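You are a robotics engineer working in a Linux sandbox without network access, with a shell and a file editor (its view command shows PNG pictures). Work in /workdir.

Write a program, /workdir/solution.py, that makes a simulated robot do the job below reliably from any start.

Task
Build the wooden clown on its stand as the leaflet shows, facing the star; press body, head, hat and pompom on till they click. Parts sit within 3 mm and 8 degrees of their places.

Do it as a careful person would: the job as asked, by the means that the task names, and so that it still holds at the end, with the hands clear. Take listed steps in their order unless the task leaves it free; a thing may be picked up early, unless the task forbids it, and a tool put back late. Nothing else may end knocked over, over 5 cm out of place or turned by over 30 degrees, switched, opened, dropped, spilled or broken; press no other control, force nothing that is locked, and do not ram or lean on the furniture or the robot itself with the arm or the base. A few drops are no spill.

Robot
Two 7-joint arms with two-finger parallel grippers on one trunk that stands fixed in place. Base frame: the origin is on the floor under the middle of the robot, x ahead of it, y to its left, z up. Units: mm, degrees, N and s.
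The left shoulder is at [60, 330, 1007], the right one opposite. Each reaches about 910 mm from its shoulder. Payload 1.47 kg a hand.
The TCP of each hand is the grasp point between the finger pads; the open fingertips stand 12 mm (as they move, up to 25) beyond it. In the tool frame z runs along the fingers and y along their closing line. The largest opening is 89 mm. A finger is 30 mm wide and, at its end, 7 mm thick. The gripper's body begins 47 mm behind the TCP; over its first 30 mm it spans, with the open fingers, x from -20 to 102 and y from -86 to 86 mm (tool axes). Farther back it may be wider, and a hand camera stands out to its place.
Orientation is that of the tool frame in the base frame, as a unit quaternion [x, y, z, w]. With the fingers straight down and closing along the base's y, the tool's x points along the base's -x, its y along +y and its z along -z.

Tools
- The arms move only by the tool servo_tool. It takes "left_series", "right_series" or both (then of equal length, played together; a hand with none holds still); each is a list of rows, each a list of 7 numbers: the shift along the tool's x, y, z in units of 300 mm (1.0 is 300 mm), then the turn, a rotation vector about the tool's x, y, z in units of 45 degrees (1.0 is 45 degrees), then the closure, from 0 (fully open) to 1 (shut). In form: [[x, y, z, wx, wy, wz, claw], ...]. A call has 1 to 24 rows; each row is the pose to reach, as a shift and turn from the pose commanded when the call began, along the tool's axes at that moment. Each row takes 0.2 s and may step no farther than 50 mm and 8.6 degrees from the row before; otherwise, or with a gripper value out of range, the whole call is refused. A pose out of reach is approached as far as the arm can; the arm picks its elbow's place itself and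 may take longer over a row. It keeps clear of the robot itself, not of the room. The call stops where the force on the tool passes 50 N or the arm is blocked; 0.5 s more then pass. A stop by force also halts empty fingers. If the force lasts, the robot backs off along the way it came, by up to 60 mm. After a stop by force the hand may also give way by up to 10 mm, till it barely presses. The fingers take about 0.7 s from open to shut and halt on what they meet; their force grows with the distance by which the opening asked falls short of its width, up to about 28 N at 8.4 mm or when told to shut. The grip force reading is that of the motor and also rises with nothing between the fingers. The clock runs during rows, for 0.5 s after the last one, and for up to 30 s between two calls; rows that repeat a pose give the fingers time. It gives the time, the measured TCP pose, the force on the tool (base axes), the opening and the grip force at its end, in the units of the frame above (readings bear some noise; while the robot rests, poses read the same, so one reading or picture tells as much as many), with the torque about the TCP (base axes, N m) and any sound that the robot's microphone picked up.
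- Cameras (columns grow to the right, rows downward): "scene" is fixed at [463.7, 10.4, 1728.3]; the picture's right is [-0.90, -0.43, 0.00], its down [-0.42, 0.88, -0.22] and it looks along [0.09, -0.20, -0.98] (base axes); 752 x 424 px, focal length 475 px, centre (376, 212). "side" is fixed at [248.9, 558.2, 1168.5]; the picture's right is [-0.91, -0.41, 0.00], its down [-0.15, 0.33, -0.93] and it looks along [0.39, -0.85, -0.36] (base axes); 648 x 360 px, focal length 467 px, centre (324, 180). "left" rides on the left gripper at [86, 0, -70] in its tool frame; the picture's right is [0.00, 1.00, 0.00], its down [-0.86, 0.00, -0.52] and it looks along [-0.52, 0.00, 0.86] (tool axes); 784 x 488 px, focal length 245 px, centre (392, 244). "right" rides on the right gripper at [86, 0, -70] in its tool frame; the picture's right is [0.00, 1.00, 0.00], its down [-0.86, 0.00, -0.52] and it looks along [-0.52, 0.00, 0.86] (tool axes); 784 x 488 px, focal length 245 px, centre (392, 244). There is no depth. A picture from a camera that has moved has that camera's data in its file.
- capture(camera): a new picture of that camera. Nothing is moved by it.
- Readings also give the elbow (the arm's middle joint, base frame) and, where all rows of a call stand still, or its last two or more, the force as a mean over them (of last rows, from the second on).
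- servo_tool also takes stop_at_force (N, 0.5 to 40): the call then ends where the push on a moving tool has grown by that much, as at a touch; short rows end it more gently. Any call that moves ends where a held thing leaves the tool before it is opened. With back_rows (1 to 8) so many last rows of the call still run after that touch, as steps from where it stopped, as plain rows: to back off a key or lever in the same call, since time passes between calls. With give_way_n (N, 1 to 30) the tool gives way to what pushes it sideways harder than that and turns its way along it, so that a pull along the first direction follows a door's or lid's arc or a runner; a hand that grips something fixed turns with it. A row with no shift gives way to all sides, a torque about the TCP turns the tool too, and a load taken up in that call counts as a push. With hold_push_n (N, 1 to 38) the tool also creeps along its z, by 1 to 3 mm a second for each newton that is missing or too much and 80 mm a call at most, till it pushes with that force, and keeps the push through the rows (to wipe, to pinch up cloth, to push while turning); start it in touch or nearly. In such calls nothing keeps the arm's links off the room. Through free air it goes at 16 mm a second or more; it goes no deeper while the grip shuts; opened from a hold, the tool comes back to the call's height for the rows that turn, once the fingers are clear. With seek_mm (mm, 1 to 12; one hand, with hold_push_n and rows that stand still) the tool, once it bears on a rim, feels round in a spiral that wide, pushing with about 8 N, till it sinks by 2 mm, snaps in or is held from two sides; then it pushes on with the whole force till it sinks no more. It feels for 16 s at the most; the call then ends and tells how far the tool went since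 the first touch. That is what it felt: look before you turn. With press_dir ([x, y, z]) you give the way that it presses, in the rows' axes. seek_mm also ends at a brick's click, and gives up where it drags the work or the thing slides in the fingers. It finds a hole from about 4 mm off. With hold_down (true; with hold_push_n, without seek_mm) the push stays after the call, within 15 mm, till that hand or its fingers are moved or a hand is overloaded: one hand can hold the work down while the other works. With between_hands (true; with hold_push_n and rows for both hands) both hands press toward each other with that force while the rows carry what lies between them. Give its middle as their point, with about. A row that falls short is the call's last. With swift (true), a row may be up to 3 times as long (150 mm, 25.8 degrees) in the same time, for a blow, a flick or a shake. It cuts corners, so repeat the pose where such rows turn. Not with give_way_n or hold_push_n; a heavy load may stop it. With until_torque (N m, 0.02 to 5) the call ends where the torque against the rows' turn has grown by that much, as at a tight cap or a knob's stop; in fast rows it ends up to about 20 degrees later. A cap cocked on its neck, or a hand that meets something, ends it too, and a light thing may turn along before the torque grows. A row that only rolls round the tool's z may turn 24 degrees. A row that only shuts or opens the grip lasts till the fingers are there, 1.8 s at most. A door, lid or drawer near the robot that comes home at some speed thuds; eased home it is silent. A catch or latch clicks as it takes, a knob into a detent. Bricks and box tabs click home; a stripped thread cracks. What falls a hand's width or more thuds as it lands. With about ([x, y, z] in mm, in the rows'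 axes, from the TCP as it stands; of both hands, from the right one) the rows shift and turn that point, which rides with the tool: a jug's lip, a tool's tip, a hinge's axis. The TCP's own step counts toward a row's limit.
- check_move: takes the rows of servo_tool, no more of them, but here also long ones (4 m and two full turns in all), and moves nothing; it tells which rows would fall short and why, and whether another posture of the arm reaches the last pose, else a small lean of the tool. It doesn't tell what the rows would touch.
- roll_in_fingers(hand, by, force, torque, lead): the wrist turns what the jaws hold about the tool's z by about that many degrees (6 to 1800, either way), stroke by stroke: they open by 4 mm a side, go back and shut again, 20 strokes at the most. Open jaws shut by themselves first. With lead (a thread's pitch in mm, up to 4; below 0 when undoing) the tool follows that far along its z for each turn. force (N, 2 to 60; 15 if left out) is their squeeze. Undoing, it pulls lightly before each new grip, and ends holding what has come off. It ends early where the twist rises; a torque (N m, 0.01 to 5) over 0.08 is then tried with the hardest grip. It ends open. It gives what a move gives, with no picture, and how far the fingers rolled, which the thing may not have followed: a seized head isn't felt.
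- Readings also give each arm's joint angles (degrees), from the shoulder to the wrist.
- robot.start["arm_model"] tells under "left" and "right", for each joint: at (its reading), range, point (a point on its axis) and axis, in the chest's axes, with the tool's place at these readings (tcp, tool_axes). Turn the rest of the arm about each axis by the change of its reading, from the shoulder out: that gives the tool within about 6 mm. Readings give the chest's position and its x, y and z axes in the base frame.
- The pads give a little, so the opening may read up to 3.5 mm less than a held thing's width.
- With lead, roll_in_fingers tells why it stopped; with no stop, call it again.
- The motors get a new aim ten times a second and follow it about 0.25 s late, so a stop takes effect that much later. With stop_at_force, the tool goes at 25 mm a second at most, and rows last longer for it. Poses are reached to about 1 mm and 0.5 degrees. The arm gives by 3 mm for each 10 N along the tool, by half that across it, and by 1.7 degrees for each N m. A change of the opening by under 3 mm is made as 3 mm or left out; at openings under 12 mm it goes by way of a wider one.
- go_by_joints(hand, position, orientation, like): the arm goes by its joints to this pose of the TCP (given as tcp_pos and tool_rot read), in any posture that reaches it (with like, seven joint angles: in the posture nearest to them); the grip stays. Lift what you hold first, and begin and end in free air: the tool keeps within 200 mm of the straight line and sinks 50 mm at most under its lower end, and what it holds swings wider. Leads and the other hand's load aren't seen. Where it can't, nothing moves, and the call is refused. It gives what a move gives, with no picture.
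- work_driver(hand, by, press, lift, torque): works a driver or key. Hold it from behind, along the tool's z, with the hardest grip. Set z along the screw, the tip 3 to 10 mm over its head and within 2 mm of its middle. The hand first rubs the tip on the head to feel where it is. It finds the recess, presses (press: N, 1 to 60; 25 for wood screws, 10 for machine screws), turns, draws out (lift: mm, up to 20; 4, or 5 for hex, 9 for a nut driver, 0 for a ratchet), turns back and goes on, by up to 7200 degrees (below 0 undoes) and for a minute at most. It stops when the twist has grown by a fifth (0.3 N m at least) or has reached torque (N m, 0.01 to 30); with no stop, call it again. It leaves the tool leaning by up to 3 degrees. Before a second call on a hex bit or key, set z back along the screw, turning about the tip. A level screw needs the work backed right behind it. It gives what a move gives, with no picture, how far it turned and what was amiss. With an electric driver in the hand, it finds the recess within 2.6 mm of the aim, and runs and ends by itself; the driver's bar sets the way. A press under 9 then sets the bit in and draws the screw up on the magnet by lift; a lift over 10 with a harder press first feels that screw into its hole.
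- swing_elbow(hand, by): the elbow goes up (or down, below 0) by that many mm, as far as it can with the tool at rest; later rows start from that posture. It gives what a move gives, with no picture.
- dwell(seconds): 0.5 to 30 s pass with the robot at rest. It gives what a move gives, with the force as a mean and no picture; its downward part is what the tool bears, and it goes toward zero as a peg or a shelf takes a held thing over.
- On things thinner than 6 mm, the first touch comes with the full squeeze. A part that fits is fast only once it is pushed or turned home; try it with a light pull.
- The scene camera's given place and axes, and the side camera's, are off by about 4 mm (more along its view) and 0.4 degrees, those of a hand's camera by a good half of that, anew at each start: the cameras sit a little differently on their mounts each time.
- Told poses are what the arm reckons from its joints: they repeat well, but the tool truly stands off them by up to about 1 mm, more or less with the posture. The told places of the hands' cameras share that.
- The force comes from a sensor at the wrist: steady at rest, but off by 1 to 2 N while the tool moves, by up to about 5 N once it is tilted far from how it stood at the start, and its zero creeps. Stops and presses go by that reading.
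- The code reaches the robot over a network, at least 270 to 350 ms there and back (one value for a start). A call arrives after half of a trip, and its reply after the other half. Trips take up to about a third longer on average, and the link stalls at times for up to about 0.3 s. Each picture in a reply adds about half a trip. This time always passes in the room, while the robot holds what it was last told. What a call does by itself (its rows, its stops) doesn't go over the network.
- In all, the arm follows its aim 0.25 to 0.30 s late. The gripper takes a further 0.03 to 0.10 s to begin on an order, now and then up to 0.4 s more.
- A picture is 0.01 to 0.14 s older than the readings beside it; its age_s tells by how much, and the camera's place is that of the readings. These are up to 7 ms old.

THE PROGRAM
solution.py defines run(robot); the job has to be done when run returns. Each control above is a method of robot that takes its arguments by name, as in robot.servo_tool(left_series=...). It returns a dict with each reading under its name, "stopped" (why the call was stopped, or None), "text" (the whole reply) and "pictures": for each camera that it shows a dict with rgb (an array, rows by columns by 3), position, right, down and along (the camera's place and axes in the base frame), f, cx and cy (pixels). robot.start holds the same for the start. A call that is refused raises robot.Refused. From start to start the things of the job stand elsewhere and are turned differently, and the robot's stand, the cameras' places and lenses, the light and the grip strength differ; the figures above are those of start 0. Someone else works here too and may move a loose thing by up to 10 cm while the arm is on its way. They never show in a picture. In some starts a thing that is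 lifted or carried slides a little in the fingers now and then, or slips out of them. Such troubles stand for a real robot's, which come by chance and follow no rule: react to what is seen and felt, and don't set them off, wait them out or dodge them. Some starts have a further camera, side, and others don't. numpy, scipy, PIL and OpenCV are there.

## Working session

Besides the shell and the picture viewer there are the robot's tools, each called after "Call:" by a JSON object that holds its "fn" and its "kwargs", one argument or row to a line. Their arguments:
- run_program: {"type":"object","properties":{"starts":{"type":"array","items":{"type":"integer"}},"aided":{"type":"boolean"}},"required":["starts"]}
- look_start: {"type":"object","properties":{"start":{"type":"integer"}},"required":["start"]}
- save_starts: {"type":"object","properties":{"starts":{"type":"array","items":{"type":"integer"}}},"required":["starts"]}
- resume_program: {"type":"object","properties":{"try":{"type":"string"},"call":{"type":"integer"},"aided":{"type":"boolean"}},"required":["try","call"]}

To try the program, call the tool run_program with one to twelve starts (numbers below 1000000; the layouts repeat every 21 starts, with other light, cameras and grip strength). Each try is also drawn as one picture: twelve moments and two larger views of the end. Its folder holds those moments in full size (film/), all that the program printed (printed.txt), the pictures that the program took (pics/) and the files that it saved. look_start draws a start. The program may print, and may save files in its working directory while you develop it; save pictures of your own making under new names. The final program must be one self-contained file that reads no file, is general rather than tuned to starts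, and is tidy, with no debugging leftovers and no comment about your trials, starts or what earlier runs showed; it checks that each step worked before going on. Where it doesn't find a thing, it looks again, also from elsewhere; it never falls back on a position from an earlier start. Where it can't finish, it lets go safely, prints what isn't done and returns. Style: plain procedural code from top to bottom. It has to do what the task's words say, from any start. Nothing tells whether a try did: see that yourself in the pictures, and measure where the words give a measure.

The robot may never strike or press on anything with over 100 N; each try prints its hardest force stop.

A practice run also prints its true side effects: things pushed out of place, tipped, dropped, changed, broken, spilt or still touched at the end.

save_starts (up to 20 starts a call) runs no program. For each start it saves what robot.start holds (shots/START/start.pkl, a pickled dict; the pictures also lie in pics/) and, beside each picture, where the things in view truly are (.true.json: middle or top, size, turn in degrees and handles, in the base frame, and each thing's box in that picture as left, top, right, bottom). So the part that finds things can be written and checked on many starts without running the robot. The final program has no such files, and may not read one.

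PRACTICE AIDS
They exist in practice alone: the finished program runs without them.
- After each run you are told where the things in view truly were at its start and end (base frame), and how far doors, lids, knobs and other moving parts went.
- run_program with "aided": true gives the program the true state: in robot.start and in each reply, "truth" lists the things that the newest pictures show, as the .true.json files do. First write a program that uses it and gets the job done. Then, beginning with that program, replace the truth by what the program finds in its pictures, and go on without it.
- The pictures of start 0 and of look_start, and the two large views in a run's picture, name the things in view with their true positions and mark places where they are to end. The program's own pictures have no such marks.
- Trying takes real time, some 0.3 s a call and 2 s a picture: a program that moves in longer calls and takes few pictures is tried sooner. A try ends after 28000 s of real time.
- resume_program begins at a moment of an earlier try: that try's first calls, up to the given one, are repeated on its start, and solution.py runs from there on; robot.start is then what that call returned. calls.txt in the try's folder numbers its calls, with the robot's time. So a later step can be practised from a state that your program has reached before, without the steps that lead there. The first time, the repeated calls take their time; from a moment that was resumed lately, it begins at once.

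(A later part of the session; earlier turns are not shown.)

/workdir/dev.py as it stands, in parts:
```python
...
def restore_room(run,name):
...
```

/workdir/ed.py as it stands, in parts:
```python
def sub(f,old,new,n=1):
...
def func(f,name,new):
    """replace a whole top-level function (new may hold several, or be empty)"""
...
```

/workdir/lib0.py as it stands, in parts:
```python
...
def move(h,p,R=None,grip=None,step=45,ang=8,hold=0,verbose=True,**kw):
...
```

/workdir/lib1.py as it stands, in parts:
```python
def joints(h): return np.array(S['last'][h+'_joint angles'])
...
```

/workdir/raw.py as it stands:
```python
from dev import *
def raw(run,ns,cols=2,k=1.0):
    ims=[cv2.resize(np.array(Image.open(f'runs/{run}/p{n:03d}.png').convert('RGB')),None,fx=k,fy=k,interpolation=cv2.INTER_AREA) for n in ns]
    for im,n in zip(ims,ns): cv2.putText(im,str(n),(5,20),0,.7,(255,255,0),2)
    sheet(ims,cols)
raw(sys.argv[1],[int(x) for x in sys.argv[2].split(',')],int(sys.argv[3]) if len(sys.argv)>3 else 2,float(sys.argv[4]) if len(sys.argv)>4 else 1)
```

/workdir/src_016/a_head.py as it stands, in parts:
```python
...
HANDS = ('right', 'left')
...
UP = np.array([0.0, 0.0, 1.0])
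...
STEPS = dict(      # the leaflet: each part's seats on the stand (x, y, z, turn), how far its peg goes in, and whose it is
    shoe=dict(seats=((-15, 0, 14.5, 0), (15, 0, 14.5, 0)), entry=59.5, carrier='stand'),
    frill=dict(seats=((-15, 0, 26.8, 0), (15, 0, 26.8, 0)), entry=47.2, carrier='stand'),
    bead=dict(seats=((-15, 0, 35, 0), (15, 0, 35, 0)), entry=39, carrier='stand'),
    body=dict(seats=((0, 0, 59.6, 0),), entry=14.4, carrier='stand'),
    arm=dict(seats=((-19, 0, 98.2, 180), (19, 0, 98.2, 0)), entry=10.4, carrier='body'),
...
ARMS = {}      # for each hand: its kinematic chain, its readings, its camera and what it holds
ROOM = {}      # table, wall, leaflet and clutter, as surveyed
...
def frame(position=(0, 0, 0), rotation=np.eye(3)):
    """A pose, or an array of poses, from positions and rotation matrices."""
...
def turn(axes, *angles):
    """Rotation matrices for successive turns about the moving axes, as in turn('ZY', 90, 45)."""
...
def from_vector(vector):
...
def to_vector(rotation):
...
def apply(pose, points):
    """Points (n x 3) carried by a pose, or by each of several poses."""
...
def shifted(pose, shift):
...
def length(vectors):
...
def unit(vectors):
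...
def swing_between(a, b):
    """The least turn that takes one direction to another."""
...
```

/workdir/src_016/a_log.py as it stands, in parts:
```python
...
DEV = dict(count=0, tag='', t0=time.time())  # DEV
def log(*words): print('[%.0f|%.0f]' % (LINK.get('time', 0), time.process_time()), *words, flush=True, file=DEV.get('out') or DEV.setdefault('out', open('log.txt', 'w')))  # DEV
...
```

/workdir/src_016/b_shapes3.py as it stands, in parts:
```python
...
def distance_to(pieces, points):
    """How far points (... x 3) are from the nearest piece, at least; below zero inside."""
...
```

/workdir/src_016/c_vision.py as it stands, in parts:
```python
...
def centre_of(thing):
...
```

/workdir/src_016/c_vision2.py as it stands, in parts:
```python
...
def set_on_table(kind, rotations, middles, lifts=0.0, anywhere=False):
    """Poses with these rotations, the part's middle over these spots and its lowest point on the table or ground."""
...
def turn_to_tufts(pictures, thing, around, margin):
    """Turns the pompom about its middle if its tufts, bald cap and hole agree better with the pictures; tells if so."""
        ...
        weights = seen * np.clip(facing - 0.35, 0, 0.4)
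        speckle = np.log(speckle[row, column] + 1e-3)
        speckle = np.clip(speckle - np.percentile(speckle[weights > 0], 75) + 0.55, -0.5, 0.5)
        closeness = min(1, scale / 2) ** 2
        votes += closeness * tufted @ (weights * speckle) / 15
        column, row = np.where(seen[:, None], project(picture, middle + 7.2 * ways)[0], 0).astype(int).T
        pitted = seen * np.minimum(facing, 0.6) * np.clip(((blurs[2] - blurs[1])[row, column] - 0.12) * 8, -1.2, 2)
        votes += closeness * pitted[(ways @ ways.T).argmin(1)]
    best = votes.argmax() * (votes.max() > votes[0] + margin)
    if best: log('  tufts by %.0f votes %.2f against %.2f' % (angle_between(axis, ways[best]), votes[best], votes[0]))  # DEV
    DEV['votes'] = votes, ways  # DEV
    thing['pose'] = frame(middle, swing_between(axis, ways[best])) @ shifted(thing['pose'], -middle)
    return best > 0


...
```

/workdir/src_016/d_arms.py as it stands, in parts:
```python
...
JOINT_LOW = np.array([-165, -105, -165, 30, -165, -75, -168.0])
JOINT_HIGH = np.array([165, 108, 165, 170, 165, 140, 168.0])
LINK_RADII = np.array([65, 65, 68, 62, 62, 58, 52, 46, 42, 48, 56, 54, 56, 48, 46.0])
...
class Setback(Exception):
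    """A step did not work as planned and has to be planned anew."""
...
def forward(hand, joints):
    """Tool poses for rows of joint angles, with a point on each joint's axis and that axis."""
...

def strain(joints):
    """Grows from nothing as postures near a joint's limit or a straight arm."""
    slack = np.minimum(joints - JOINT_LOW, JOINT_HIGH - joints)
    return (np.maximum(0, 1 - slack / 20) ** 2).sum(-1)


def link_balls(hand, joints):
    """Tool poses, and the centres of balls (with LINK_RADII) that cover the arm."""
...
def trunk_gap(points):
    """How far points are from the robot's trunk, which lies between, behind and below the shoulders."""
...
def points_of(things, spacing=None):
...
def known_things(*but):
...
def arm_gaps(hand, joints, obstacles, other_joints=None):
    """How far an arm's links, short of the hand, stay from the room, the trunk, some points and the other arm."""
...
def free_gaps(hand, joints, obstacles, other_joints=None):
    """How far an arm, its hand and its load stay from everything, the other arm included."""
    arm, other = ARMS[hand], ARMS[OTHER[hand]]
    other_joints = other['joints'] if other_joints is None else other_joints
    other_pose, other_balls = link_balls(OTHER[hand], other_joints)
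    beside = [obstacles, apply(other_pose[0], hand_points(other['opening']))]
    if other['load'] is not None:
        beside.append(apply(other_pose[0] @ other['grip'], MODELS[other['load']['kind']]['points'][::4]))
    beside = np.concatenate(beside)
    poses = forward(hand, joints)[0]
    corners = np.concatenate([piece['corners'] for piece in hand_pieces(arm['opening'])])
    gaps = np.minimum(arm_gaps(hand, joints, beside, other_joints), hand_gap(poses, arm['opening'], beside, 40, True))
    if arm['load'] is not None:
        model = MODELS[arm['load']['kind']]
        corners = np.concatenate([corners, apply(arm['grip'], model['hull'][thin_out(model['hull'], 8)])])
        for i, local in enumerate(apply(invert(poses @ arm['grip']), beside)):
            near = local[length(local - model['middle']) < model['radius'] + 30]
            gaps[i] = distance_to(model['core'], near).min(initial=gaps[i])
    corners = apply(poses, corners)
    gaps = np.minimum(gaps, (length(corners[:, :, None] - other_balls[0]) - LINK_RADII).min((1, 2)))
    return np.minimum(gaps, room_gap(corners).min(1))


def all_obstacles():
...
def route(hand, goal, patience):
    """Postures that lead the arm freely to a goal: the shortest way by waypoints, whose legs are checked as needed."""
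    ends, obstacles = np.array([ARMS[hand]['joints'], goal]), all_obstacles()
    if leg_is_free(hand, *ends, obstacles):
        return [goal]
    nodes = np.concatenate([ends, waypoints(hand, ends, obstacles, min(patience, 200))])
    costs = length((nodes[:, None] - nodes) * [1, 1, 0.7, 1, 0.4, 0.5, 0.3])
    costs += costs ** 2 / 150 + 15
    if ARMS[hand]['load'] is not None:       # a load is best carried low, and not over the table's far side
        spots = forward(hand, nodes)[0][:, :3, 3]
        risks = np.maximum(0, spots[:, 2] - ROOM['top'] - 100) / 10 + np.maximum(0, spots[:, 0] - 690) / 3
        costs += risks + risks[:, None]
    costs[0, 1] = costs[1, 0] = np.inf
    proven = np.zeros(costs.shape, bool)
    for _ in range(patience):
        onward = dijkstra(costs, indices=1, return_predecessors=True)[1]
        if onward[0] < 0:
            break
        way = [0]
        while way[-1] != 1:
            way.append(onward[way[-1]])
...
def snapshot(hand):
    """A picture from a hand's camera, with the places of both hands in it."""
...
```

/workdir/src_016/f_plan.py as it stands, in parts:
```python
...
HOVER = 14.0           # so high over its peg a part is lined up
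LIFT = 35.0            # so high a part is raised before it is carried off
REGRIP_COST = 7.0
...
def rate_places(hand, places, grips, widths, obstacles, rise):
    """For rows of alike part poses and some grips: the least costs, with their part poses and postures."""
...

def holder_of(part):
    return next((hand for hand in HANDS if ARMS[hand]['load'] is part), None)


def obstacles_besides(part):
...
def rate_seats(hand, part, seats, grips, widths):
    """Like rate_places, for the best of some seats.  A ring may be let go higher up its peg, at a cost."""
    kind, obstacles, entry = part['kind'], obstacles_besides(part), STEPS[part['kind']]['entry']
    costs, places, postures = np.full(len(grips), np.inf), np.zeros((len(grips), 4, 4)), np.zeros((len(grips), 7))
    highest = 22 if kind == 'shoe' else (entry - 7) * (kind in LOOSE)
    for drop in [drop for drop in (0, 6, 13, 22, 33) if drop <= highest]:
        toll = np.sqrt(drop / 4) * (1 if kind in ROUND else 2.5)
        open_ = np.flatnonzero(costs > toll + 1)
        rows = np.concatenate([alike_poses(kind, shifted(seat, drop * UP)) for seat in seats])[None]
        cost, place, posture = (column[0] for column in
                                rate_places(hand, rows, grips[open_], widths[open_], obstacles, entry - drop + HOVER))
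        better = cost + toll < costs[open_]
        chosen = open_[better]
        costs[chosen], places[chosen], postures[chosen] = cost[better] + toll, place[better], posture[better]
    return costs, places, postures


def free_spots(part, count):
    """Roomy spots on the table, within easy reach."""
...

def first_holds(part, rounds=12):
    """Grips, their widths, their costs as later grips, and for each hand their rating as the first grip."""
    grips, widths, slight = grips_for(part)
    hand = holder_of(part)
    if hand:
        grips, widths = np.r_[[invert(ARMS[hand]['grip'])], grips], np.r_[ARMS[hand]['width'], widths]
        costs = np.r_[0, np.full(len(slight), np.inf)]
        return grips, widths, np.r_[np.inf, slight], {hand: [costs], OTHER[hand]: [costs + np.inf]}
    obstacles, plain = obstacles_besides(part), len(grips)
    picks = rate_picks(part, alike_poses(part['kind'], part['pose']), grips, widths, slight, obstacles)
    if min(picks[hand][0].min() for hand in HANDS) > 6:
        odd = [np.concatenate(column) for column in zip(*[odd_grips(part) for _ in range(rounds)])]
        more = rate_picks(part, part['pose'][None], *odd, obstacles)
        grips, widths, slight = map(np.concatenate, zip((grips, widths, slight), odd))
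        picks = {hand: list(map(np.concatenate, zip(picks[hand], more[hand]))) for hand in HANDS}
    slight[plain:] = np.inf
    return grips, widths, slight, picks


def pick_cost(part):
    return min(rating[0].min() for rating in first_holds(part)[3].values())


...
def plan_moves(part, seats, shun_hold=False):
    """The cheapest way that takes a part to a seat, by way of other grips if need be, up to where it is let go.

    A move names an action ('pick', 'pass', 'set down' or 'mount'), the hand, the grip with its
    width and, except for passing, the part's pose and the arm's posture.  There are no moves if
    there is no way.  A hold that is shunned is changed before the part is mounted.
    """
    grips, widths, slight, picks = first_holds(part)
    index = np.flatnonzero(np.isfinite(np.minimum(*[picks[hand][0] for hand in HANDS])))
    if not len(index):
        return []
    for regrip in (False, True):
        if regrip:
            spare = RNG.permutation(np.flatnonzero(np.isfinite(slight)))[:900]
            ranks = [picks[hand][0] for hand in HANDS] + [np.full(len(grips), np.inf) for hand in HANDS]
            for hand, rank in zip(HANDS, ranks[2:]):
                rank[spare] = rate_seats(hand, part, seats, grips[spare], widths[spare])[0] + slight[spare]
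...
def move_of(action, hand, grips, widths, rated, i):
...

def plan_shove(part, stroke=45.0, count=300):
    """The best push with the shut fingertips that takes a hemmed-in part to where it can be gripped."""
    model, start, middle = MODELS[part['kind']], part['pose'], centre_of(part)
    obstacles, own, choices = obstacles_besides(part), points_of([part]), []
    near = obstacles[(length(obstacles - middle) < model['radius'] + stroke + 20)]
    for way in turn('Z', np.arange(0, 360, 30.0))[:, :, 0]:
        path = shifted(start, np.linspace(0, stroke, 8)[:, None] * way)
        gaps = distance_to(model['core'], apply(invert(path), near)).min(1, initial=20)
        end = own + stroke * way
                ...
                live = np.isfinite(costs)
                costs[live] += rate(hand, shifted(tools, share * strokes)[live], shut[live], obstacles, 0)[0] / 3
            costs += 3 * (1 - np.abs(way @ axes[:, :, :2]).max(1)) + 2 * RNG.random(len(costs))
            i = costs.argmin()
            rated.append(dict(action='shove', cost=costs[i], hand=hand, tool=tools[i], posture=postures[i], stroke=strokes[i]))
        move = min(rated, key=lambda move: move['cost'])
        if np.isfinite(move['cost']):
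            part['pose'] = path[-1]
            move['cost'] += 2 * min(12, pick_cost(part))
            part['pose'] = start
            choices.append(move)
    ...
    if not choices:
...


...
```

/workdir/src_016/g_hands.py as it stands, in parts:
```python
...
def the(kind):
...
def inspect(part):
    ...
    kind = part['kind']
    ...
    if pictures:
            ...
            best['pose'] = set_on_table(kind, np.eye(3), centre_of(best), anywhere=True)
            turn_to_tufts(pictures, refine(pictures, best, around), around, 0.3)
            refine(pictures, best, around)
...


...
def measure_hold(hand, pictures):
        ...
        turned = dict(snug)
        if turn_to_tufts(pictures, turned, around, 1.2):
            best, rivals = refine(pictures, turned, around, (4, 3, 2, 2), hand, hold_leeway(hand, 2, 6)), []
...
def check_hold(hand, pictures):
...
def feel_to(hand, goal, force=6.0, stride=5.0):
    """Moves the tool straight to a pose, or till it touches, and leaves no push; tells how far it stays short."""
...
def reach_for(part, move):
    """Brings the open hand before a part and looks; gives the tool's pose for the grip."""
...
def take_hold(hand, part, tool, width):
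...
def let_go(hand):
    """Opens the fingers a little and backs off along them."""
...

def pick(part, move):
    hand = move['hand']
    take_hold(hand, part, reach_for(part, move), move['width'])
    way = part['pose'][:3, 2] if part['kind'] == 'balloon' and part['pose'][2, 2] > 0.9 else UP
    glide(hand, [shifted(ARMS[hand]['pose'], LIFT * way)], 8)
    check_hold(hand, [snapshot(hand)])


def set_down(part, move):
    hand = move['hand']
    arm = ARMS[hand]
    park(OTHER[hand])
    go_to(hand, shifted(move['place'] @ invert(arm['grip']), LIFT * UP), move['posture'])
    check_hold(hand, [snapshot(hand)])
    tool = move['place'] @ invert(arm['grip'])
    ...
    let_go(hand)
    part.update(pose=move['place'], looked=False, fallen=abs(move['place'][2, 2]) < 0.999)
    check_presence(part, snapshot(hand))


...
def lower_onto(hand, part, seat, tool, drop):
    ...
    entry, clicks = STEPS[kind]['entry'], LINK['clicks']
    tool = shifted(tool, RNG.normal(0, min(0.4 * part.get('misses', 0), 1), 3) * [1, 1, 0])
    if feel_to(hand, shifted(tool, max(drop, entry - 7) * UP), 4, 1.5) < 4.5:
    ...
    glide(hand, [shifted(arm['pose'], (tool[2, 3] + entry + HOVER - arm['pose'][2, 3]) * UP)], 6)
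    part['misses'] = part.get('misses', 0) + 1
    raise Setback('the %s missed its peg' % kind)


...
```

View /tmp/a.png

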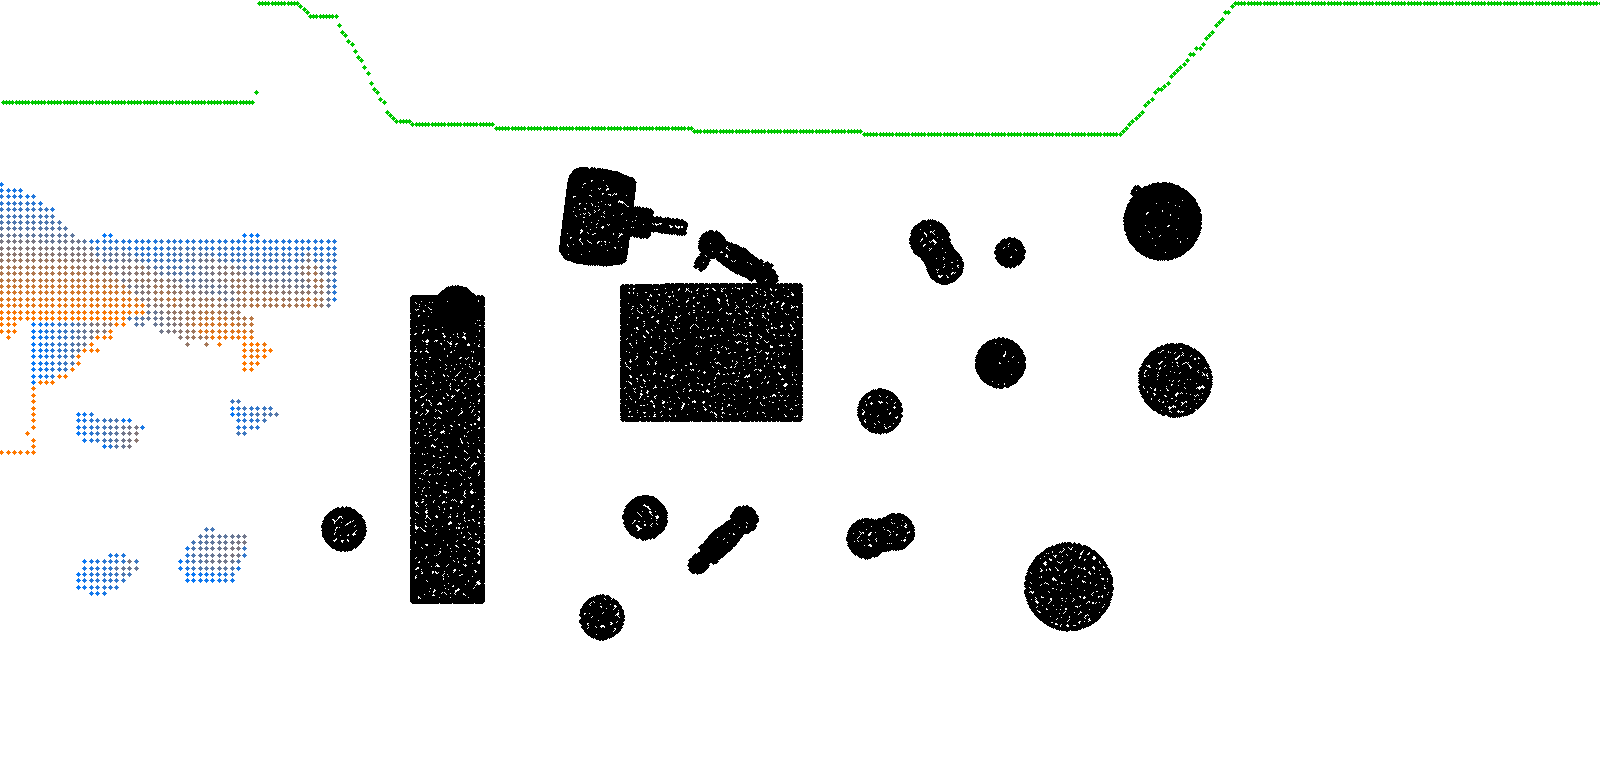

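```bash
cd /workdir && ./lg 016_start11 2 750 797 | cut -c1-200; grep -h "was blocked" runs/01[456]_*/log.txt | cut -c1-150 | head -20; ./py raw.py 016_start11 111,112 2 1
```

```text
[750|115] watch right no. 0 cost 7.7 range 158 slope 9 azimuth 165
[750|115] picture p110 right body mount
[750|116] candidate arm [758.3 -60.2 747. ] tilt 92 score 1.57 support 0.79
[750|116] candidate arm [758.3 -60.1 747. ] tilt 90 score 1.56 support 0.79
[750|116] inspected arm score 1.57 <err [ 0.4 -1.1 0.1] tilt 92/90 yaw 1>
[750|129] SETBACK no hand gets at the arm
[750|141] move balloon {10: np.float64(8.974666643864824), -75: np.float64(inf)}
[750|147] plan balloon right total 0.3 first 0.3 grips 227 80
[750|147] == balloon pick right tilt 41 width 26.7
[782|147] glide right [ 758.6 -142. 826.1] err [-0. 0.4 -0.2] F [-0.1 0.8 0.3] w 48.8 
[782|147] route right by [0, np.int32(68), np.int32(1)] of 140 tries 6
[785|147] hop right [ 756.8 -16.4 1055. ] q [ 35. 33. -12. 76. -16. 34. 35.] dq [ 1. 0. -1. -0. 1. 0. -1.] None
[787|147] hop right [689.1 113.7 888. ] q [ 49. 47. -14. 76. -33. 29. 71.] dq [-0. 0. 0. -0. -1. -0. 0.] None
[788|147] picture p111 right balloon pick
[788|147] still there? balloon support 0.93 of 66 moved [-0.1 -0.3 0. ] [-0.1 -0. 0.7] <err [-0.8 0. 0.1] tilt 5/5 yaw 0>
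[790|147] glide right [697. 114.5 879.8] err [0. 0.8 0.9] F [-0.3 1.1 -0.1] w 48.8 
[792|147] glide right [719. 113.7 853.2] err [ 0.3 -0.6 -0.9] F [-0.5 0.8 -0.5] w 48.8 
[793|147] glide right [719.1 113.5 854.5] err [ 0.1 -0.2 0.3] F [-0.4 0.5 -0.6] w 48.8 
[795|147] glide right [718.8 114.2 854.6] err [-0.3 0.7 0.1] F [-0.5 2.7 0. ] w 26.7 
[795|147] gripped balloon opening 26.7 of 26.7
[797|147] glide right [714.7 113.5 856.3] err [ -6.4 1.4 -33.2] F [ 0.4 3.3 -0.2] w 26.7 stopped in row 5 (right hand): the arm was blocked; the commanded pose is now the measured
[797|148] picture p112 right balloon pick
[797|148] rival score 1.18 support 0.94 against 1.18 0.94 <err [-4.6 -0.9 1.7] tilt 7/4 yaw 0>
[797|148] rival score 1.18 support 0.94 against 1.18 0.94 <err [-4.7 -0.9 2.1] tilt 7/4 yaw 0>
[797|148] hold balloon 1 support 0.94 of 78 score 1.18 shift [ 0.6 0. -0.4] turn [ 0. -0.1 -0. ] <err [-4.6 -0.9 1.6] tilt 7/4 yaw 0> 
[797|148] == balloon mount right tilt 45 width 26.7
[1454|186] glide right [ 698.3 -148.9  929.1] err [0.9 0.2 2.3] F [-2.1 -0.5  2.2] w 6.1 stopped in row 2 (right hand): the arm was blocked; the comma
[1516|189] glide right [ 705.2 -141.8  929.4] err [0.8 0.3 2.3] F [-2.4 -1.4  3.1] w 5.8 stopped in row 2 (right hand): the arm was blocked; the comma
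[1581|191] glide right [ 706.6 -147.3  928.8] err [0.7 0.  2.2] F [-2.3 -0.7  3.3] w 6.1 stopped in row 2 (right hand): the arm was blocked; the comma
[1645|194] glide right [ 700.1 -132.8  929. ] err [0.8 0.1 2.3] F [-1.5 -0.2  1.9] w 6.1 stopped in row 2 (right hand): the arm was blocked; the comma
[1704|197] glide right [ 694.  -131.6  928.4] err [1.  0.3 2.3] F [-2.1 -0.3  2.5] w 6.1 stopped in row 2 (right hand): the arm was blocked; the comma
[394|67] glide left [546.  -66.1 954.7] err [ -0.2  -0.7 -37.7] F [ 3.1 -5.2  2.9] w 88.9 stopped in row 3 (left hand): the arm was blocked (arm near 
[394|67] hop left [546.2 -65.4 992.4] q [121.  81. -90. 129. -14. -11.  -1.] dq [-0.  5.  3. -0.  3. -1.  3.] stopped in row 3 (left hand): the arm wa
[394|67] STOPPED left joints allow a turn about the tool's z of: [260.0, 0.0] | stops so far: 1 | stopped in row 3 (left hand): the arm was blocked (a
[396|68] hop left [546.2 -65.3 994.2] q [121.  80. -90. 129. -13. -11.  -1.] dq [-1.  6.  3. -0.  3. -1.  4.] stopped (left hand): the arm was blocked
[396|68] STOPPED stops so far: 2 | stopped (left hand): the arm was blocked (arm near the robot's body); the commanded pose is now the measured one [5
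[1558|186] glide left [455.7 -37.4 821.1] err [-16.5  -7.8  -6.6] F [-0.6  0.   0.2] w 61.5 stopped in row 1 (left hand): the arm was blocked (arm nea
[1558|186] hop left [472.2 -29.6 827.7] q [128.  79. -72. 140.  -2. -15.  44.] dq [  2.  -1.  -7.  -3. -38.   3.  32.] stopped in row 1 (left hand): t
[1558|186] STOPPED left joints allow a turn about the tool's z of: [10.0, -200.0] | stops so far: 1 | stopped in row 1 (left hand): the arm was blocke
[1839|277] hop right [ 699.5 -302.1  849.2] q [  15.   29.  -16.  109.   72.   27. -102.] dq [-36.   2.  42.   8. -13. -37.   6.] stopped (right hand)
[1839|277] STOPPED the right forearm leant on something, up to 55 N | hardest press of base, trunk or arm so far: 39 N | stops so far: 2, the hardest 
[1842|277] glide right [ 646.4 -347.7  821.5] err [-44.4  34.5 -73.9] F [10.2 30.7  4.6] w 4.7 stopped in row 1 (right hand): the arm was blocked (for
[797|147] glide right [714.7 113.5 856.3] err [ -6.4   1.4 -33.2] F [ 0.4  3.3 -0.2] w 26.7 stopped in row 5 (right hand): the arm was blocked; the co
[800|148] glide right [707.8 113.2 858.2] err [ -6.5  -1.2 -38.8] F [ 0.7  2.9 -0.7] w 26.7 stopped in row 4 (right hand): the arm was blocked; the co
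[741|100] glide right [594.3 105.9 870. ] err [ 12.2 -25.5  28.3] F [ 0.  -2.3  0.4] w 36.0 stopped in row 16 (right hand): the arm was blocked (hand 
[742|100] glide right [596.8 104.9 875. ] err [ -5.4 -41.9  24.8] F [ 0.5 -1.6 -0.9] w 36.0 stopped in row 2 (right hand): the arm was blocked (hand o
```

View /tmp/a.png

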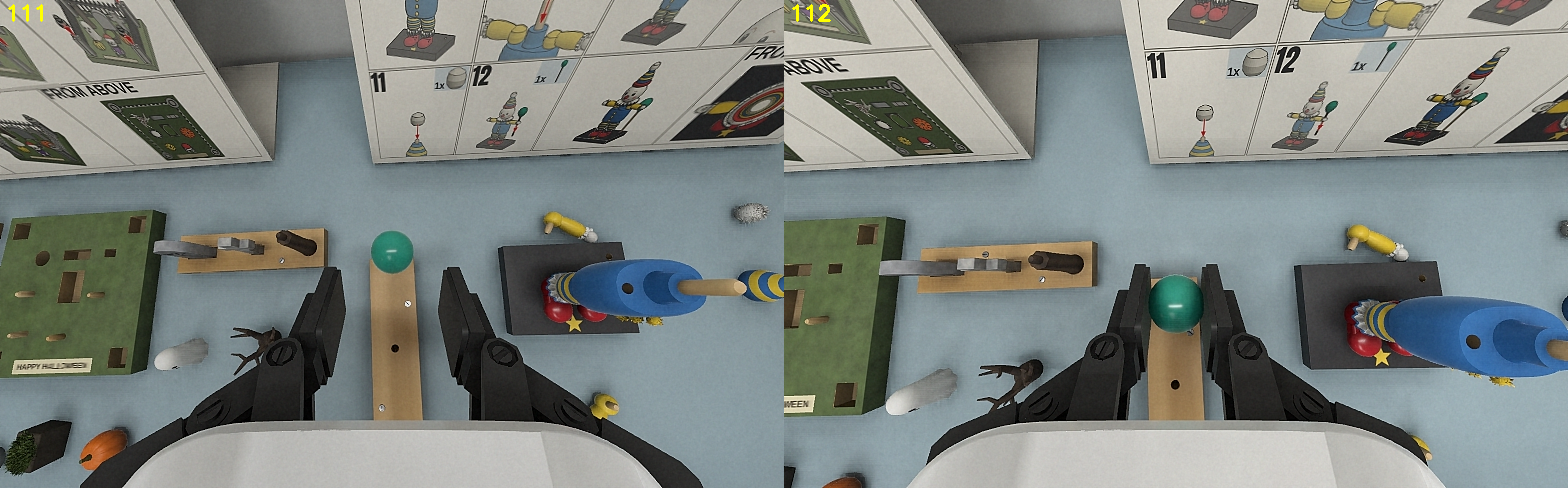

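```bash
cd /workdir && grep -n "blocked" runs/016_start11/calls.txt | cut -c1-400; grep -h "was blocked" runs/016_start11/log.txt | cut -c60-400; grep -h "hand o" runs/01[456]_*/log.txt | cut -c1-300; grep -l "hand o" runs/01[456]_*/log.txt; sed -n 1,5p runs/016_start11/calls.txt | cut -c1-300
```

```text
-33.2] F [ 0.4  3.3 -0.2] w 26.7 stopped in row 5 (right hand): the arm was blocked; the commanded pose is now the measured
-38.8] F [ 0.7  2.9 -0.7] w 26.7 stopped in row 4 (right hand): the arm was blocked; the commanded pose is now the measured
[956|120] STOPPED left hand out of reach, approached as far as the arm can: row 5 (row 5: the arm would meet the robot's body; short by 22.0 mm and 4.0 degrees) | left joints allow a turn about the tool's z of: [0.0, 0.0] [ 109.9 -281.   845.5] [  64.7 -284.6  844.6]
[762|101] STOPPED left hand out of reach, approached as far as the arm can: row 3 (row 3: the arm would meet the other arm; short by 20.0 mm and 1.0 degrees) | left joints allow a turn about the tool's z of: [210.0, -30.0] [ 248.3 -274.9  857.3] [ 229.6 -280.2  859.3]
[401|69] STOPPED left hand out of reach, approached as far as the arm can: row 2 (row 2: the arm would meet the robot's body; short by 23.0 mm and 0.0 degrees) | left joints allow a turn about the tool's z of: [260.0, 0.0] | stops so far: 2 [522.3 -67.6 965.2] [478.5 -70.4 985.1]
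[162|36] STOPPED left hand out of reach, approached as far as the arm can: row 1 (row 1: the arm would meet the robot's body; short by 3.0 mm and 1.0 degrees) | left joints allow a turn about the tool's z of: [0.0, 0.0] [  75.3 -235.1  801.9] [  38.1 -243.2  797.8]
[627|81] STOPPED left hand out of reach, approached as far as the arm can: row 3 (row 3: the arm would meet the other arm; short by 19.0 mm and 2.0 degrees) | left joints allow a turn about the tool's z of: [0.0, -30.0] [  71.5 -186.8  899. ] [  11.4 -198.1  915.6]
[710|82] STOPPED left hand out of reach, approached as far as the arm can: row 1 (row 1: the arm would meet the other arm; short by 13.0 mm and 0.0 degrees) | left joints allow a turn about the tool's z of: [0.0, -130.0] [  64.6 -150.7  909.7] [  59.2 -138.9  932.7]
[712|83] STOPPED left hand out of reach, approached as far as the arm can: row 1 (row 1: the arm would meet the other arm; short by 13.0 mm and 0.0 degrees) | left joints allow a turn about the tool's z of: [0.0, -130.0] [  64.6 -150.7  909.7] [  59.2 -138.9  932.7]
[714|83] STOPPED left hand out of reach, approached as far as the arm can: row 1 (row 1: the arm would meet the other arm; short by 13.0 mm and 0.0 degrees) | left joints allow a turn about the tool's z of: [0.0, -130.0] [  64.6 -150.7  909.7] [  59.2 -138.9  932.7]
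[716|84] STOPPED left hand out of reach, approached as far as the arm can: row 1 (row 1: the arm would meet the other arm; short by 13.0 mm and 0.0 degrees) | left joints allow a turn about the tool's z of: [0.0, -130.0] [  64.6 -150.7  909.7] [  59.2 -138.9  932.7]
[718|84] STOPPED left hand out of reach, approached as far as the arm can: row 1 (row 1: the arm would meet the other arm; short by 13.0 mm and 0.0 degrees) | left joints allow a turn about the tool's z of: [0.0, -130.0] [  64.6 -150.7  909.7] [  59.2 -138.9  932.7]
[720|85] STOPPED left hand out of reach, approached as far as the arm can: row 1 (row 1: the arm would meet the other arm; short by 13.0 mm and 0.0 degrees) | left joints allow a turn about the tool's z of: [0.0, -130.0] [  64.6 -150.7  909.7] [  59.2 -138.9  932.7]
[722|85] STOPPED left hand out of reach, approached as far as the arm can: row 1 (row 1: the arm would meet the other arm; short by 13.0 mm and 0.0 degrees) | left joints allow a turn about the tool's z of: [0.0, -130.0] [  64.5 -150.7  909.7] [  59.2 -138.9  932.7]
[725|86] STOPPED left hand out of reach, approached as far as the arm can: row 1 (row 1: the arm would meet the other arm; short by 13.0 mm and 0.0 degrees) | left joints allow a turn about the tool's z of: [0.0, -130.0] [  64.6 -150.7  909.7] [  59.2 -138.9  932.7]
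[727|86] STOPPED left hand out of reach, approached as far as the arm can: row 1 (row 1: the arm would meet the other arm; short by 13.0 mm and 0.0 degrees) | left joints allow a turn about the tool's z of: [0.0, -130.0] [  64.6 -150.7  909.7] [  59.2 -138.9  932.7]
[729|87] STOPPED left hand out of reach, approached as far as the arm can: row 1 (row 1: the arm would meet the other arm; short by 13.0 mm and 0.0 degrees) | left joints allow a turn about the tool's z of: [0.0, -130.0] [  64.6 -150.7  909.7] [  59.2 -138.9  932.7]
[731|87] STOPPED left hand out of reach, approached as far as the arm can: row 1 (row 1: the arm would meet the other arm; short by 13.0 mm and 0.0 degrees) | left joints allow a turn about the tool's z of: [0.0, -130.0] [  64.6 -150.7  909.7] [  59.2 -138.9  932.7]
[733|87] STOPPED left hand out of reach, approached as far as the arm can: row 1 (row 1: the arm would meet the other arm; short by 13.0 mm and 0.0 degrees) | left joints allow a turn about the tool's z of: [0.0, -130.0] [  64.5 -150.7  909.7] [  59.2 -138.9  932.7]
[735|87] STOPPED left hand out of reach, approached as far as the arm can: row 1 (row 1: the arm would meet the other arm; short by 13.0 mm and 0.0 degrees) | left joints allow a turn about the tool's z of: [0.0, -130.0] [  64.6 -150.7  909.7] [  59.2 -138.9  932.7]
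[1510|182] STOPPED left hand out of reach, approached as far as the arm can: row 3 (row 3: the arm would meet the robot's body; short by 8.0 mm and 3.0 degrees) | left joints allow a turn about the tool's z of: [300.0, -50.0] [162.4 298.5 839.9] [147.8 312.  847.9]
[741|100] glide right [594.3 105.9 870. ] err [ 12.2 -25.5  28.3] F [ 0.  -2.3  0.4] w 36.0 stopped in row 16 (right hand): the arm was blocked (hand on something outside); the comma
[742|100] glide right [596.8 104.9 875. ] err [ -5.4 -41.9  24.8] F [ 0.5 -1.6 -0.9] w 36.0 stopped in row 2 (right hand): the arm was blocked (hand on the other arm); the commanded 
[744|100] glide right [599.6 103.1 879.8] err [ -2.6 -43.7  29.6] F [ 0.9 -1.4 -1.7] w 36.0 stopped in row 2 (right hand): the arm was blocked (hand on the other arm); the commanded 
[745|100] glide right [602.1 101.7 883.5] err [ -0.1 -45.1  33.3] F [ 0.5 -1.5 -2. ] w 36.0 stopped in row 2 (right hand): the arm was blocked (hand on the other arm); the commanded 
[746|100] glide right [604.4  99.8 887.7] err [  2.2 -47.   37.5] F [ 0.8 -1.4 -2.4] w 36.0 stopped in row 2 (right hand): the arm was blocked (hand on the other arm); the commanded 
runs/014_start0/log.txt
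runs/014_start12/log.txt
runs/014_start3/log.txt
runs/014_start4/log.txt
runs/014_start7/log.txt
runs/016_start7/log.txt
1 3.1 s go_by_joints
2 5.5 s go_by_joints
3 6.8 s dwell
4 8.7 s servo_tool
5 11.1 s go_by_joints
```

```bash
cd /workdir && cat > e.py <<'EOF'
from dev import *
s=restore_room('016_start11','p112')
for h in HANDS: print(h,ARMS[h]['joints'],ARMS[h]['pose'][:3,3])
ob=all_obstacles()
print(arm_gaps('right',ARMS['right']['joints'][None],ob,ARMS['left']['joints']))
p,b=link_balls('right',ARMS['right']['joints']); p2,b2=link_balls('left',ARMS['left']['joints'])
print(b[0]); print(trunk_gap(b[0])-LINK_RADII)
print((length(b[0][:,None]-b2[0])-LINK_RADII[:,None]-LINK_RADII).min())
EOF
./py e.py
```

```text
right [ 44.5  55.  -10.8  66.1 -29.6  31.9  65.2] [714.   113.44 856.6 ]
left [ -8.6 -38.6  -1.  138.5   3.2  60.6 -10.4] [ 420.   379.9 1079.8]
[80.62]
[[ 136.06 -255.35 1081.75]
 [ 185.72 -206.54 1130.49]
 [ 247.04 -132.57 1129.91]
 [ 303.33 -203.95 1144.04]
 [ 341.06 -142.93 1190.97]
 [ 366.71  -85.13 1152.88]
 [ 401.54  -38.97 1117.09]
 [ 482.9   -36.4  1117.33]
 [ 543.58  -19.81 1100.97]
 [ 580.13   13.15 1065.23]
 [ 521.55   52.89 1018.18]
 [ 544.58   79.5  1039.  ]
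 [ 557.26  113.12 1051.51]
 [ 588.68  113.37 1012.61]
 [ 620.09  113.61  973.71]]
[-33.57  36.02  80.62 142.08 198.72 206.46 231.69 315.91 375.48 400.26 330.58 356.52 368.13 405.6  438.99]
266.39340210375286
```

```bash
cd /workdir && cat > e.py <<'EOF'
from ed import *
# 1 pompom
sub('c_vision2', "best = votes.argmax() * (votes.max() > votes[0] + margin)", "best = votes.argmax() * (votes.max() > 2 * max(votes[0], 0) + margin)")
sub('g_hands', "around), around, 0.3)", "around), around, 0.5 if part.get('fallen') else 1.0)")
sub('g_hands', "turn_to_tufts(pictures, turned, around, 1.2)", "turn_to_tufts(pictures, turned, around, 0.8)")
# 2 misses
sub('g_hands', "min(0.4 * part.get('misses', 0), 1)", "min(0.4 * part.get('peg misses', 0), 1)")
sub('g_hands', """    part['misses'] = part.get('misses', 0) + 1
    raise Setback('the %s missed its peg' % kind)""", """    part.update({'peg misses': part.get('peg misses', 0) + 1, 'fallen': True})
    ROOM['jostled'] = kind == 'balloon' or part['peg misses'] % 2 == 0
    raise Setback('the %s missed its peg' % kind)""")
sub('g_hands', "part.update(pose=move['place'], looked=False, fallen=abs(move['place'][2, 2]) < 0.999)",
    "doubtful = abs(move['place'][2, 2]) < 0.999 or part['kind'] == 'pompom'\n    part.update(pose=move['place'], looked=False, fallen=doubtful, misses=0)")
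# balloon lift
func('g_hands', 'pick', '''def pick(part, move):
    hand, way = move['hand'], UP
    arm = ARMS[hand]
    take_hold(hand, part, reach_for(part, move), move['width'])
    if part['kind'] == 'balloon' and part['pose'][2, 2] > 0.9:      # its stick jams as it leans in the hole
        pivot, lean = apply(part['pose'], 7 * UP[None])[0], to_vector(swing_between(part['pose'][:3, 2], UP))
        feel_to(hand, frame(pivot, from_vector(min(4, length(lean)) * unit(lean))) @ shifted(arm['pose'], -pivot))
        way = part['pose'][:3, 2]
    if feel_to(hand, shifted(arm['pose'], LIFT * way), 12, 8) > LIFT - 15:
        let_go(hand)
        part.update(misses=part.get('misses', 0) + 1, looked=False, fallen=True)
        raise Setback('the %s is stuck' % part['kind'])
    check_hold(hand, [snapshot(hand)])
''')
# 3 load gap, balloon rise
sub('d_arms', "gaps[i] = distance_to(model['core'], near).min(initial=gaps[i])", "gaps[i] = (distance_to(model['core'], near) - 3).min(initial=gaps[i])")
sub('f_plan', """        cost, place, posture = (column[0] for column in
                                rate_places(hand, rows, grips[open_], widths[open_], obstacles, entry - drop + HOVER))""",
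"""        rise = entry - drop + HOVER + 40 * (kind == 'balloon')      # its long stick has to come from above
        cost, place, posture = (column[0] for column in rate_places(hand, rows, grips[open_], widths[open_], obstacles, rise))""")
# 4 strain
func('d_arms', 'strain', '''def strain(joints):
    """Grows from nothing as postures near a joint's limit, a straight arm or a wrist bent far back."""
    slack = np.minimum(joints - JOINT_LOW, JOINT_HIGH - joints)
    return (np.maximum(0, 1 - slack / 20) ** 2).sum(-1) + (np.maximum(0, -35 - joints[..., 5]) / 20) ** 2
''')
sub('d_arms', """    if ARMS[hand]['load'] is not None:       # a load is best carried low, and not over the table's far side
        spots = forward(hand, nodes)[0][:, :3, 3]
        risks = np.maximum(0, spots[:, 2] - ROOM['top'] - 100) / 10 + np.maximum(0, spots[:, 0] - 690) / 3
        costs += risks + risks[:, None]
""", """    risks = 30 * strain(nodes) + 20 * (np.abs(nodes[:, 5] + 13) < 9)      # a straight wrist may flip
    if ARMS[hand]['load'] is not None:       # a load is best carried low, and not over the table's far side
        spots = forward(hand, nodes)[0][:, :3, 3]
        risks += np.maximum(0, spots[:, 2] - ROOM['top'] - 100) / 10 + np.maximum(0, spots[:, 0] - 690) / 3
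    costs += risks + risks[:, None]
""")
# 5 clearing
sub('f_plan', '''def first_holds(part, rounds=12):''', '''def first_holds(part, obstacles):''')
sub('f_plan', '''    obstacles, plain = obstacles_besides(part), len(grips)
''', '''    plain, rounds = len(grips), 12 + 4 * min(part.get('setbacks', 0), 4)
''')
func('f_plan', 'pick_cost', '''def pick_cost(part, obstacles=None):
    picks = first_holds(part, obstacles_besides(part) if obstacles is None else obstacles)[3]
    return min(rating[0].min() for rating in picks.values())
''')
sub('f_plan', "grips, widths, slight, picks = first_holds(part)\n", "grips, widths, slight, picks = first_holds(part, obstacles_besides(part))\n")
sub('f_plan', '''def plan_shove(part''', '''def plan_aside(part):
    """Moves that take a part out of the way in good time, if the growing clown would hem it in."""
    kind, kinds = part['kind'], list(STEPS)
    earlier = kinds[:kinds.index(kind)]
    clown = [dict(kind=each, pose=the('stand')['pose'] @ seat) for each in earlier + ['arm'] * (kind == 'arm')
             for seat in seats_of(each)]
    coming = points_of(clown + [thing for thing in known_things(part) if thing['kind'] not in earlier])
    limit = pick_cost(part, np.r_[coming, ROOM['clutter']]) - REGRIP_COST
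    if limit < 0:
        return []
    obstacles, choices = obstacles_besides(part), []
    grips, widths, slight, picks = first_holds(part, obstacles)
    spots = [spot for spot in free_spots(part, 5) if length(spot[:2] - the('stand')['pose'][:2, 3]) > 120]
    axes = turn('Z', np.arange(0, 360, 20.0)) @ part['pose'][:3, :3]
    for hand in HANDS:
        index = np.argsort(picks[hand][0])[:min(40, (picks[hand][0] < limit).sum())]
        for spot in spots if len(index) else []:
            places = set_on_table(kind, axes, spot)[None]
            rated = [column[0] for column in rate_places(hand, places, grips[index], widths[index], obstacles, LIFT)]
            totals = picks[hand][0][index] + rated[0]
            choices.append((totals.min(), [move_of('pick', hand, grips, widths, picks[hand], index[totals.argmin()]),
                                           move_of('set down', hand, grips[index], widths[index], rated, totals.argmin())]))
    cost, moves = min(choices, key=lambda choice: choice[0], default=(np.inf, []))
    log('aside', kind, 'limit %.1f cost %.1f' % (limit, cost))  # DEV
    return moves if np.isfinite(cost) else []


def plan_shove(part''')
sub('f_plan', "move['cost'] += 2 * min(12, pick_cost(part))", "move['cost'] += 2 * min(12, pick_cost(part)) - length(centre_of(part) - centre_of(the('stand'))) / 8")
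sub('f_plan', '''def holder_of(part):''', '''def seats_of(kind):
    return [frame(seat[:3], turn('Z', seat[3])) for seat in STEPS[kind]['seats']]


def holder_of(part):''')
EOF
./py e.py; cat ed.py; grep -n "def distance_to" -A12 src/*.py
```

```text
def sub(f,old,new,n=1):
    p='/workdir/src/'+f+'.py'; s=open(p).read()
    assert s.count(old)>=1,('missing',f,old[:70])
    assert n==0 or s.count(old)==n,('count',s.count(old),f,old[:70])
    open(p,'w').write(s.replace(old,new))
def func(f,name,new):
    """replace a whole top-level function (new may hold several, or be empty)"""
    import re
    p='/workdir/src/'+f+'.py'; s=open(p).read()
    m=re.search(r'^def %s\(.*?(?=\n\n\n|\Z)'%name,s,re.S|re.M); assert m,name
    new=new.strip('\n')
    s=s[:m.start()]+new+s[m.end():] if new else s[:m.start()]+s[m.end():].lstrip('\n')
    open(p,'w').write(s.rstrip('\n')+'\n')
src/b_shapes3.py:17:def distance_to(pieces, points):
src/b_shapes3.py-18-    """How far points (... x 3) are from the nearest piece, at least; below zero inside."""
src/b_shapes3.py-19-    nearest = np.full(points.shape[:-1], np.inf, np.float32)
src/b_shapes3.py-20-    flat = points.reshape(-1, 3).T.astype(np.float32)
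src/b_shapes3.py-21-    for piece in pieces:
src/b_shapes3.py-22-        planes = piece['planes'].astype(np.float32)
src/b_shapes3.py-23-        nearest = np.minimum(nearest, (planes[:, :3] @ flat + planes[:, 3:]).max(0).reshape(nearest.shape))
src/b_shapes3.py-24-    return nearest
src/b_shapes3.py-25-
src/b_shapes3.py-26-
src/b_shapes3.py-27-def thin_out(points, spacing):
src/b_shapes3.py-28-    """The indices of one point in each cell of a grid."""
src/b_shapes3.py-29-    cells = np.floor(points / spacing).astype(np.int64) @ [1, 1 << 20, 1 << 40]
```

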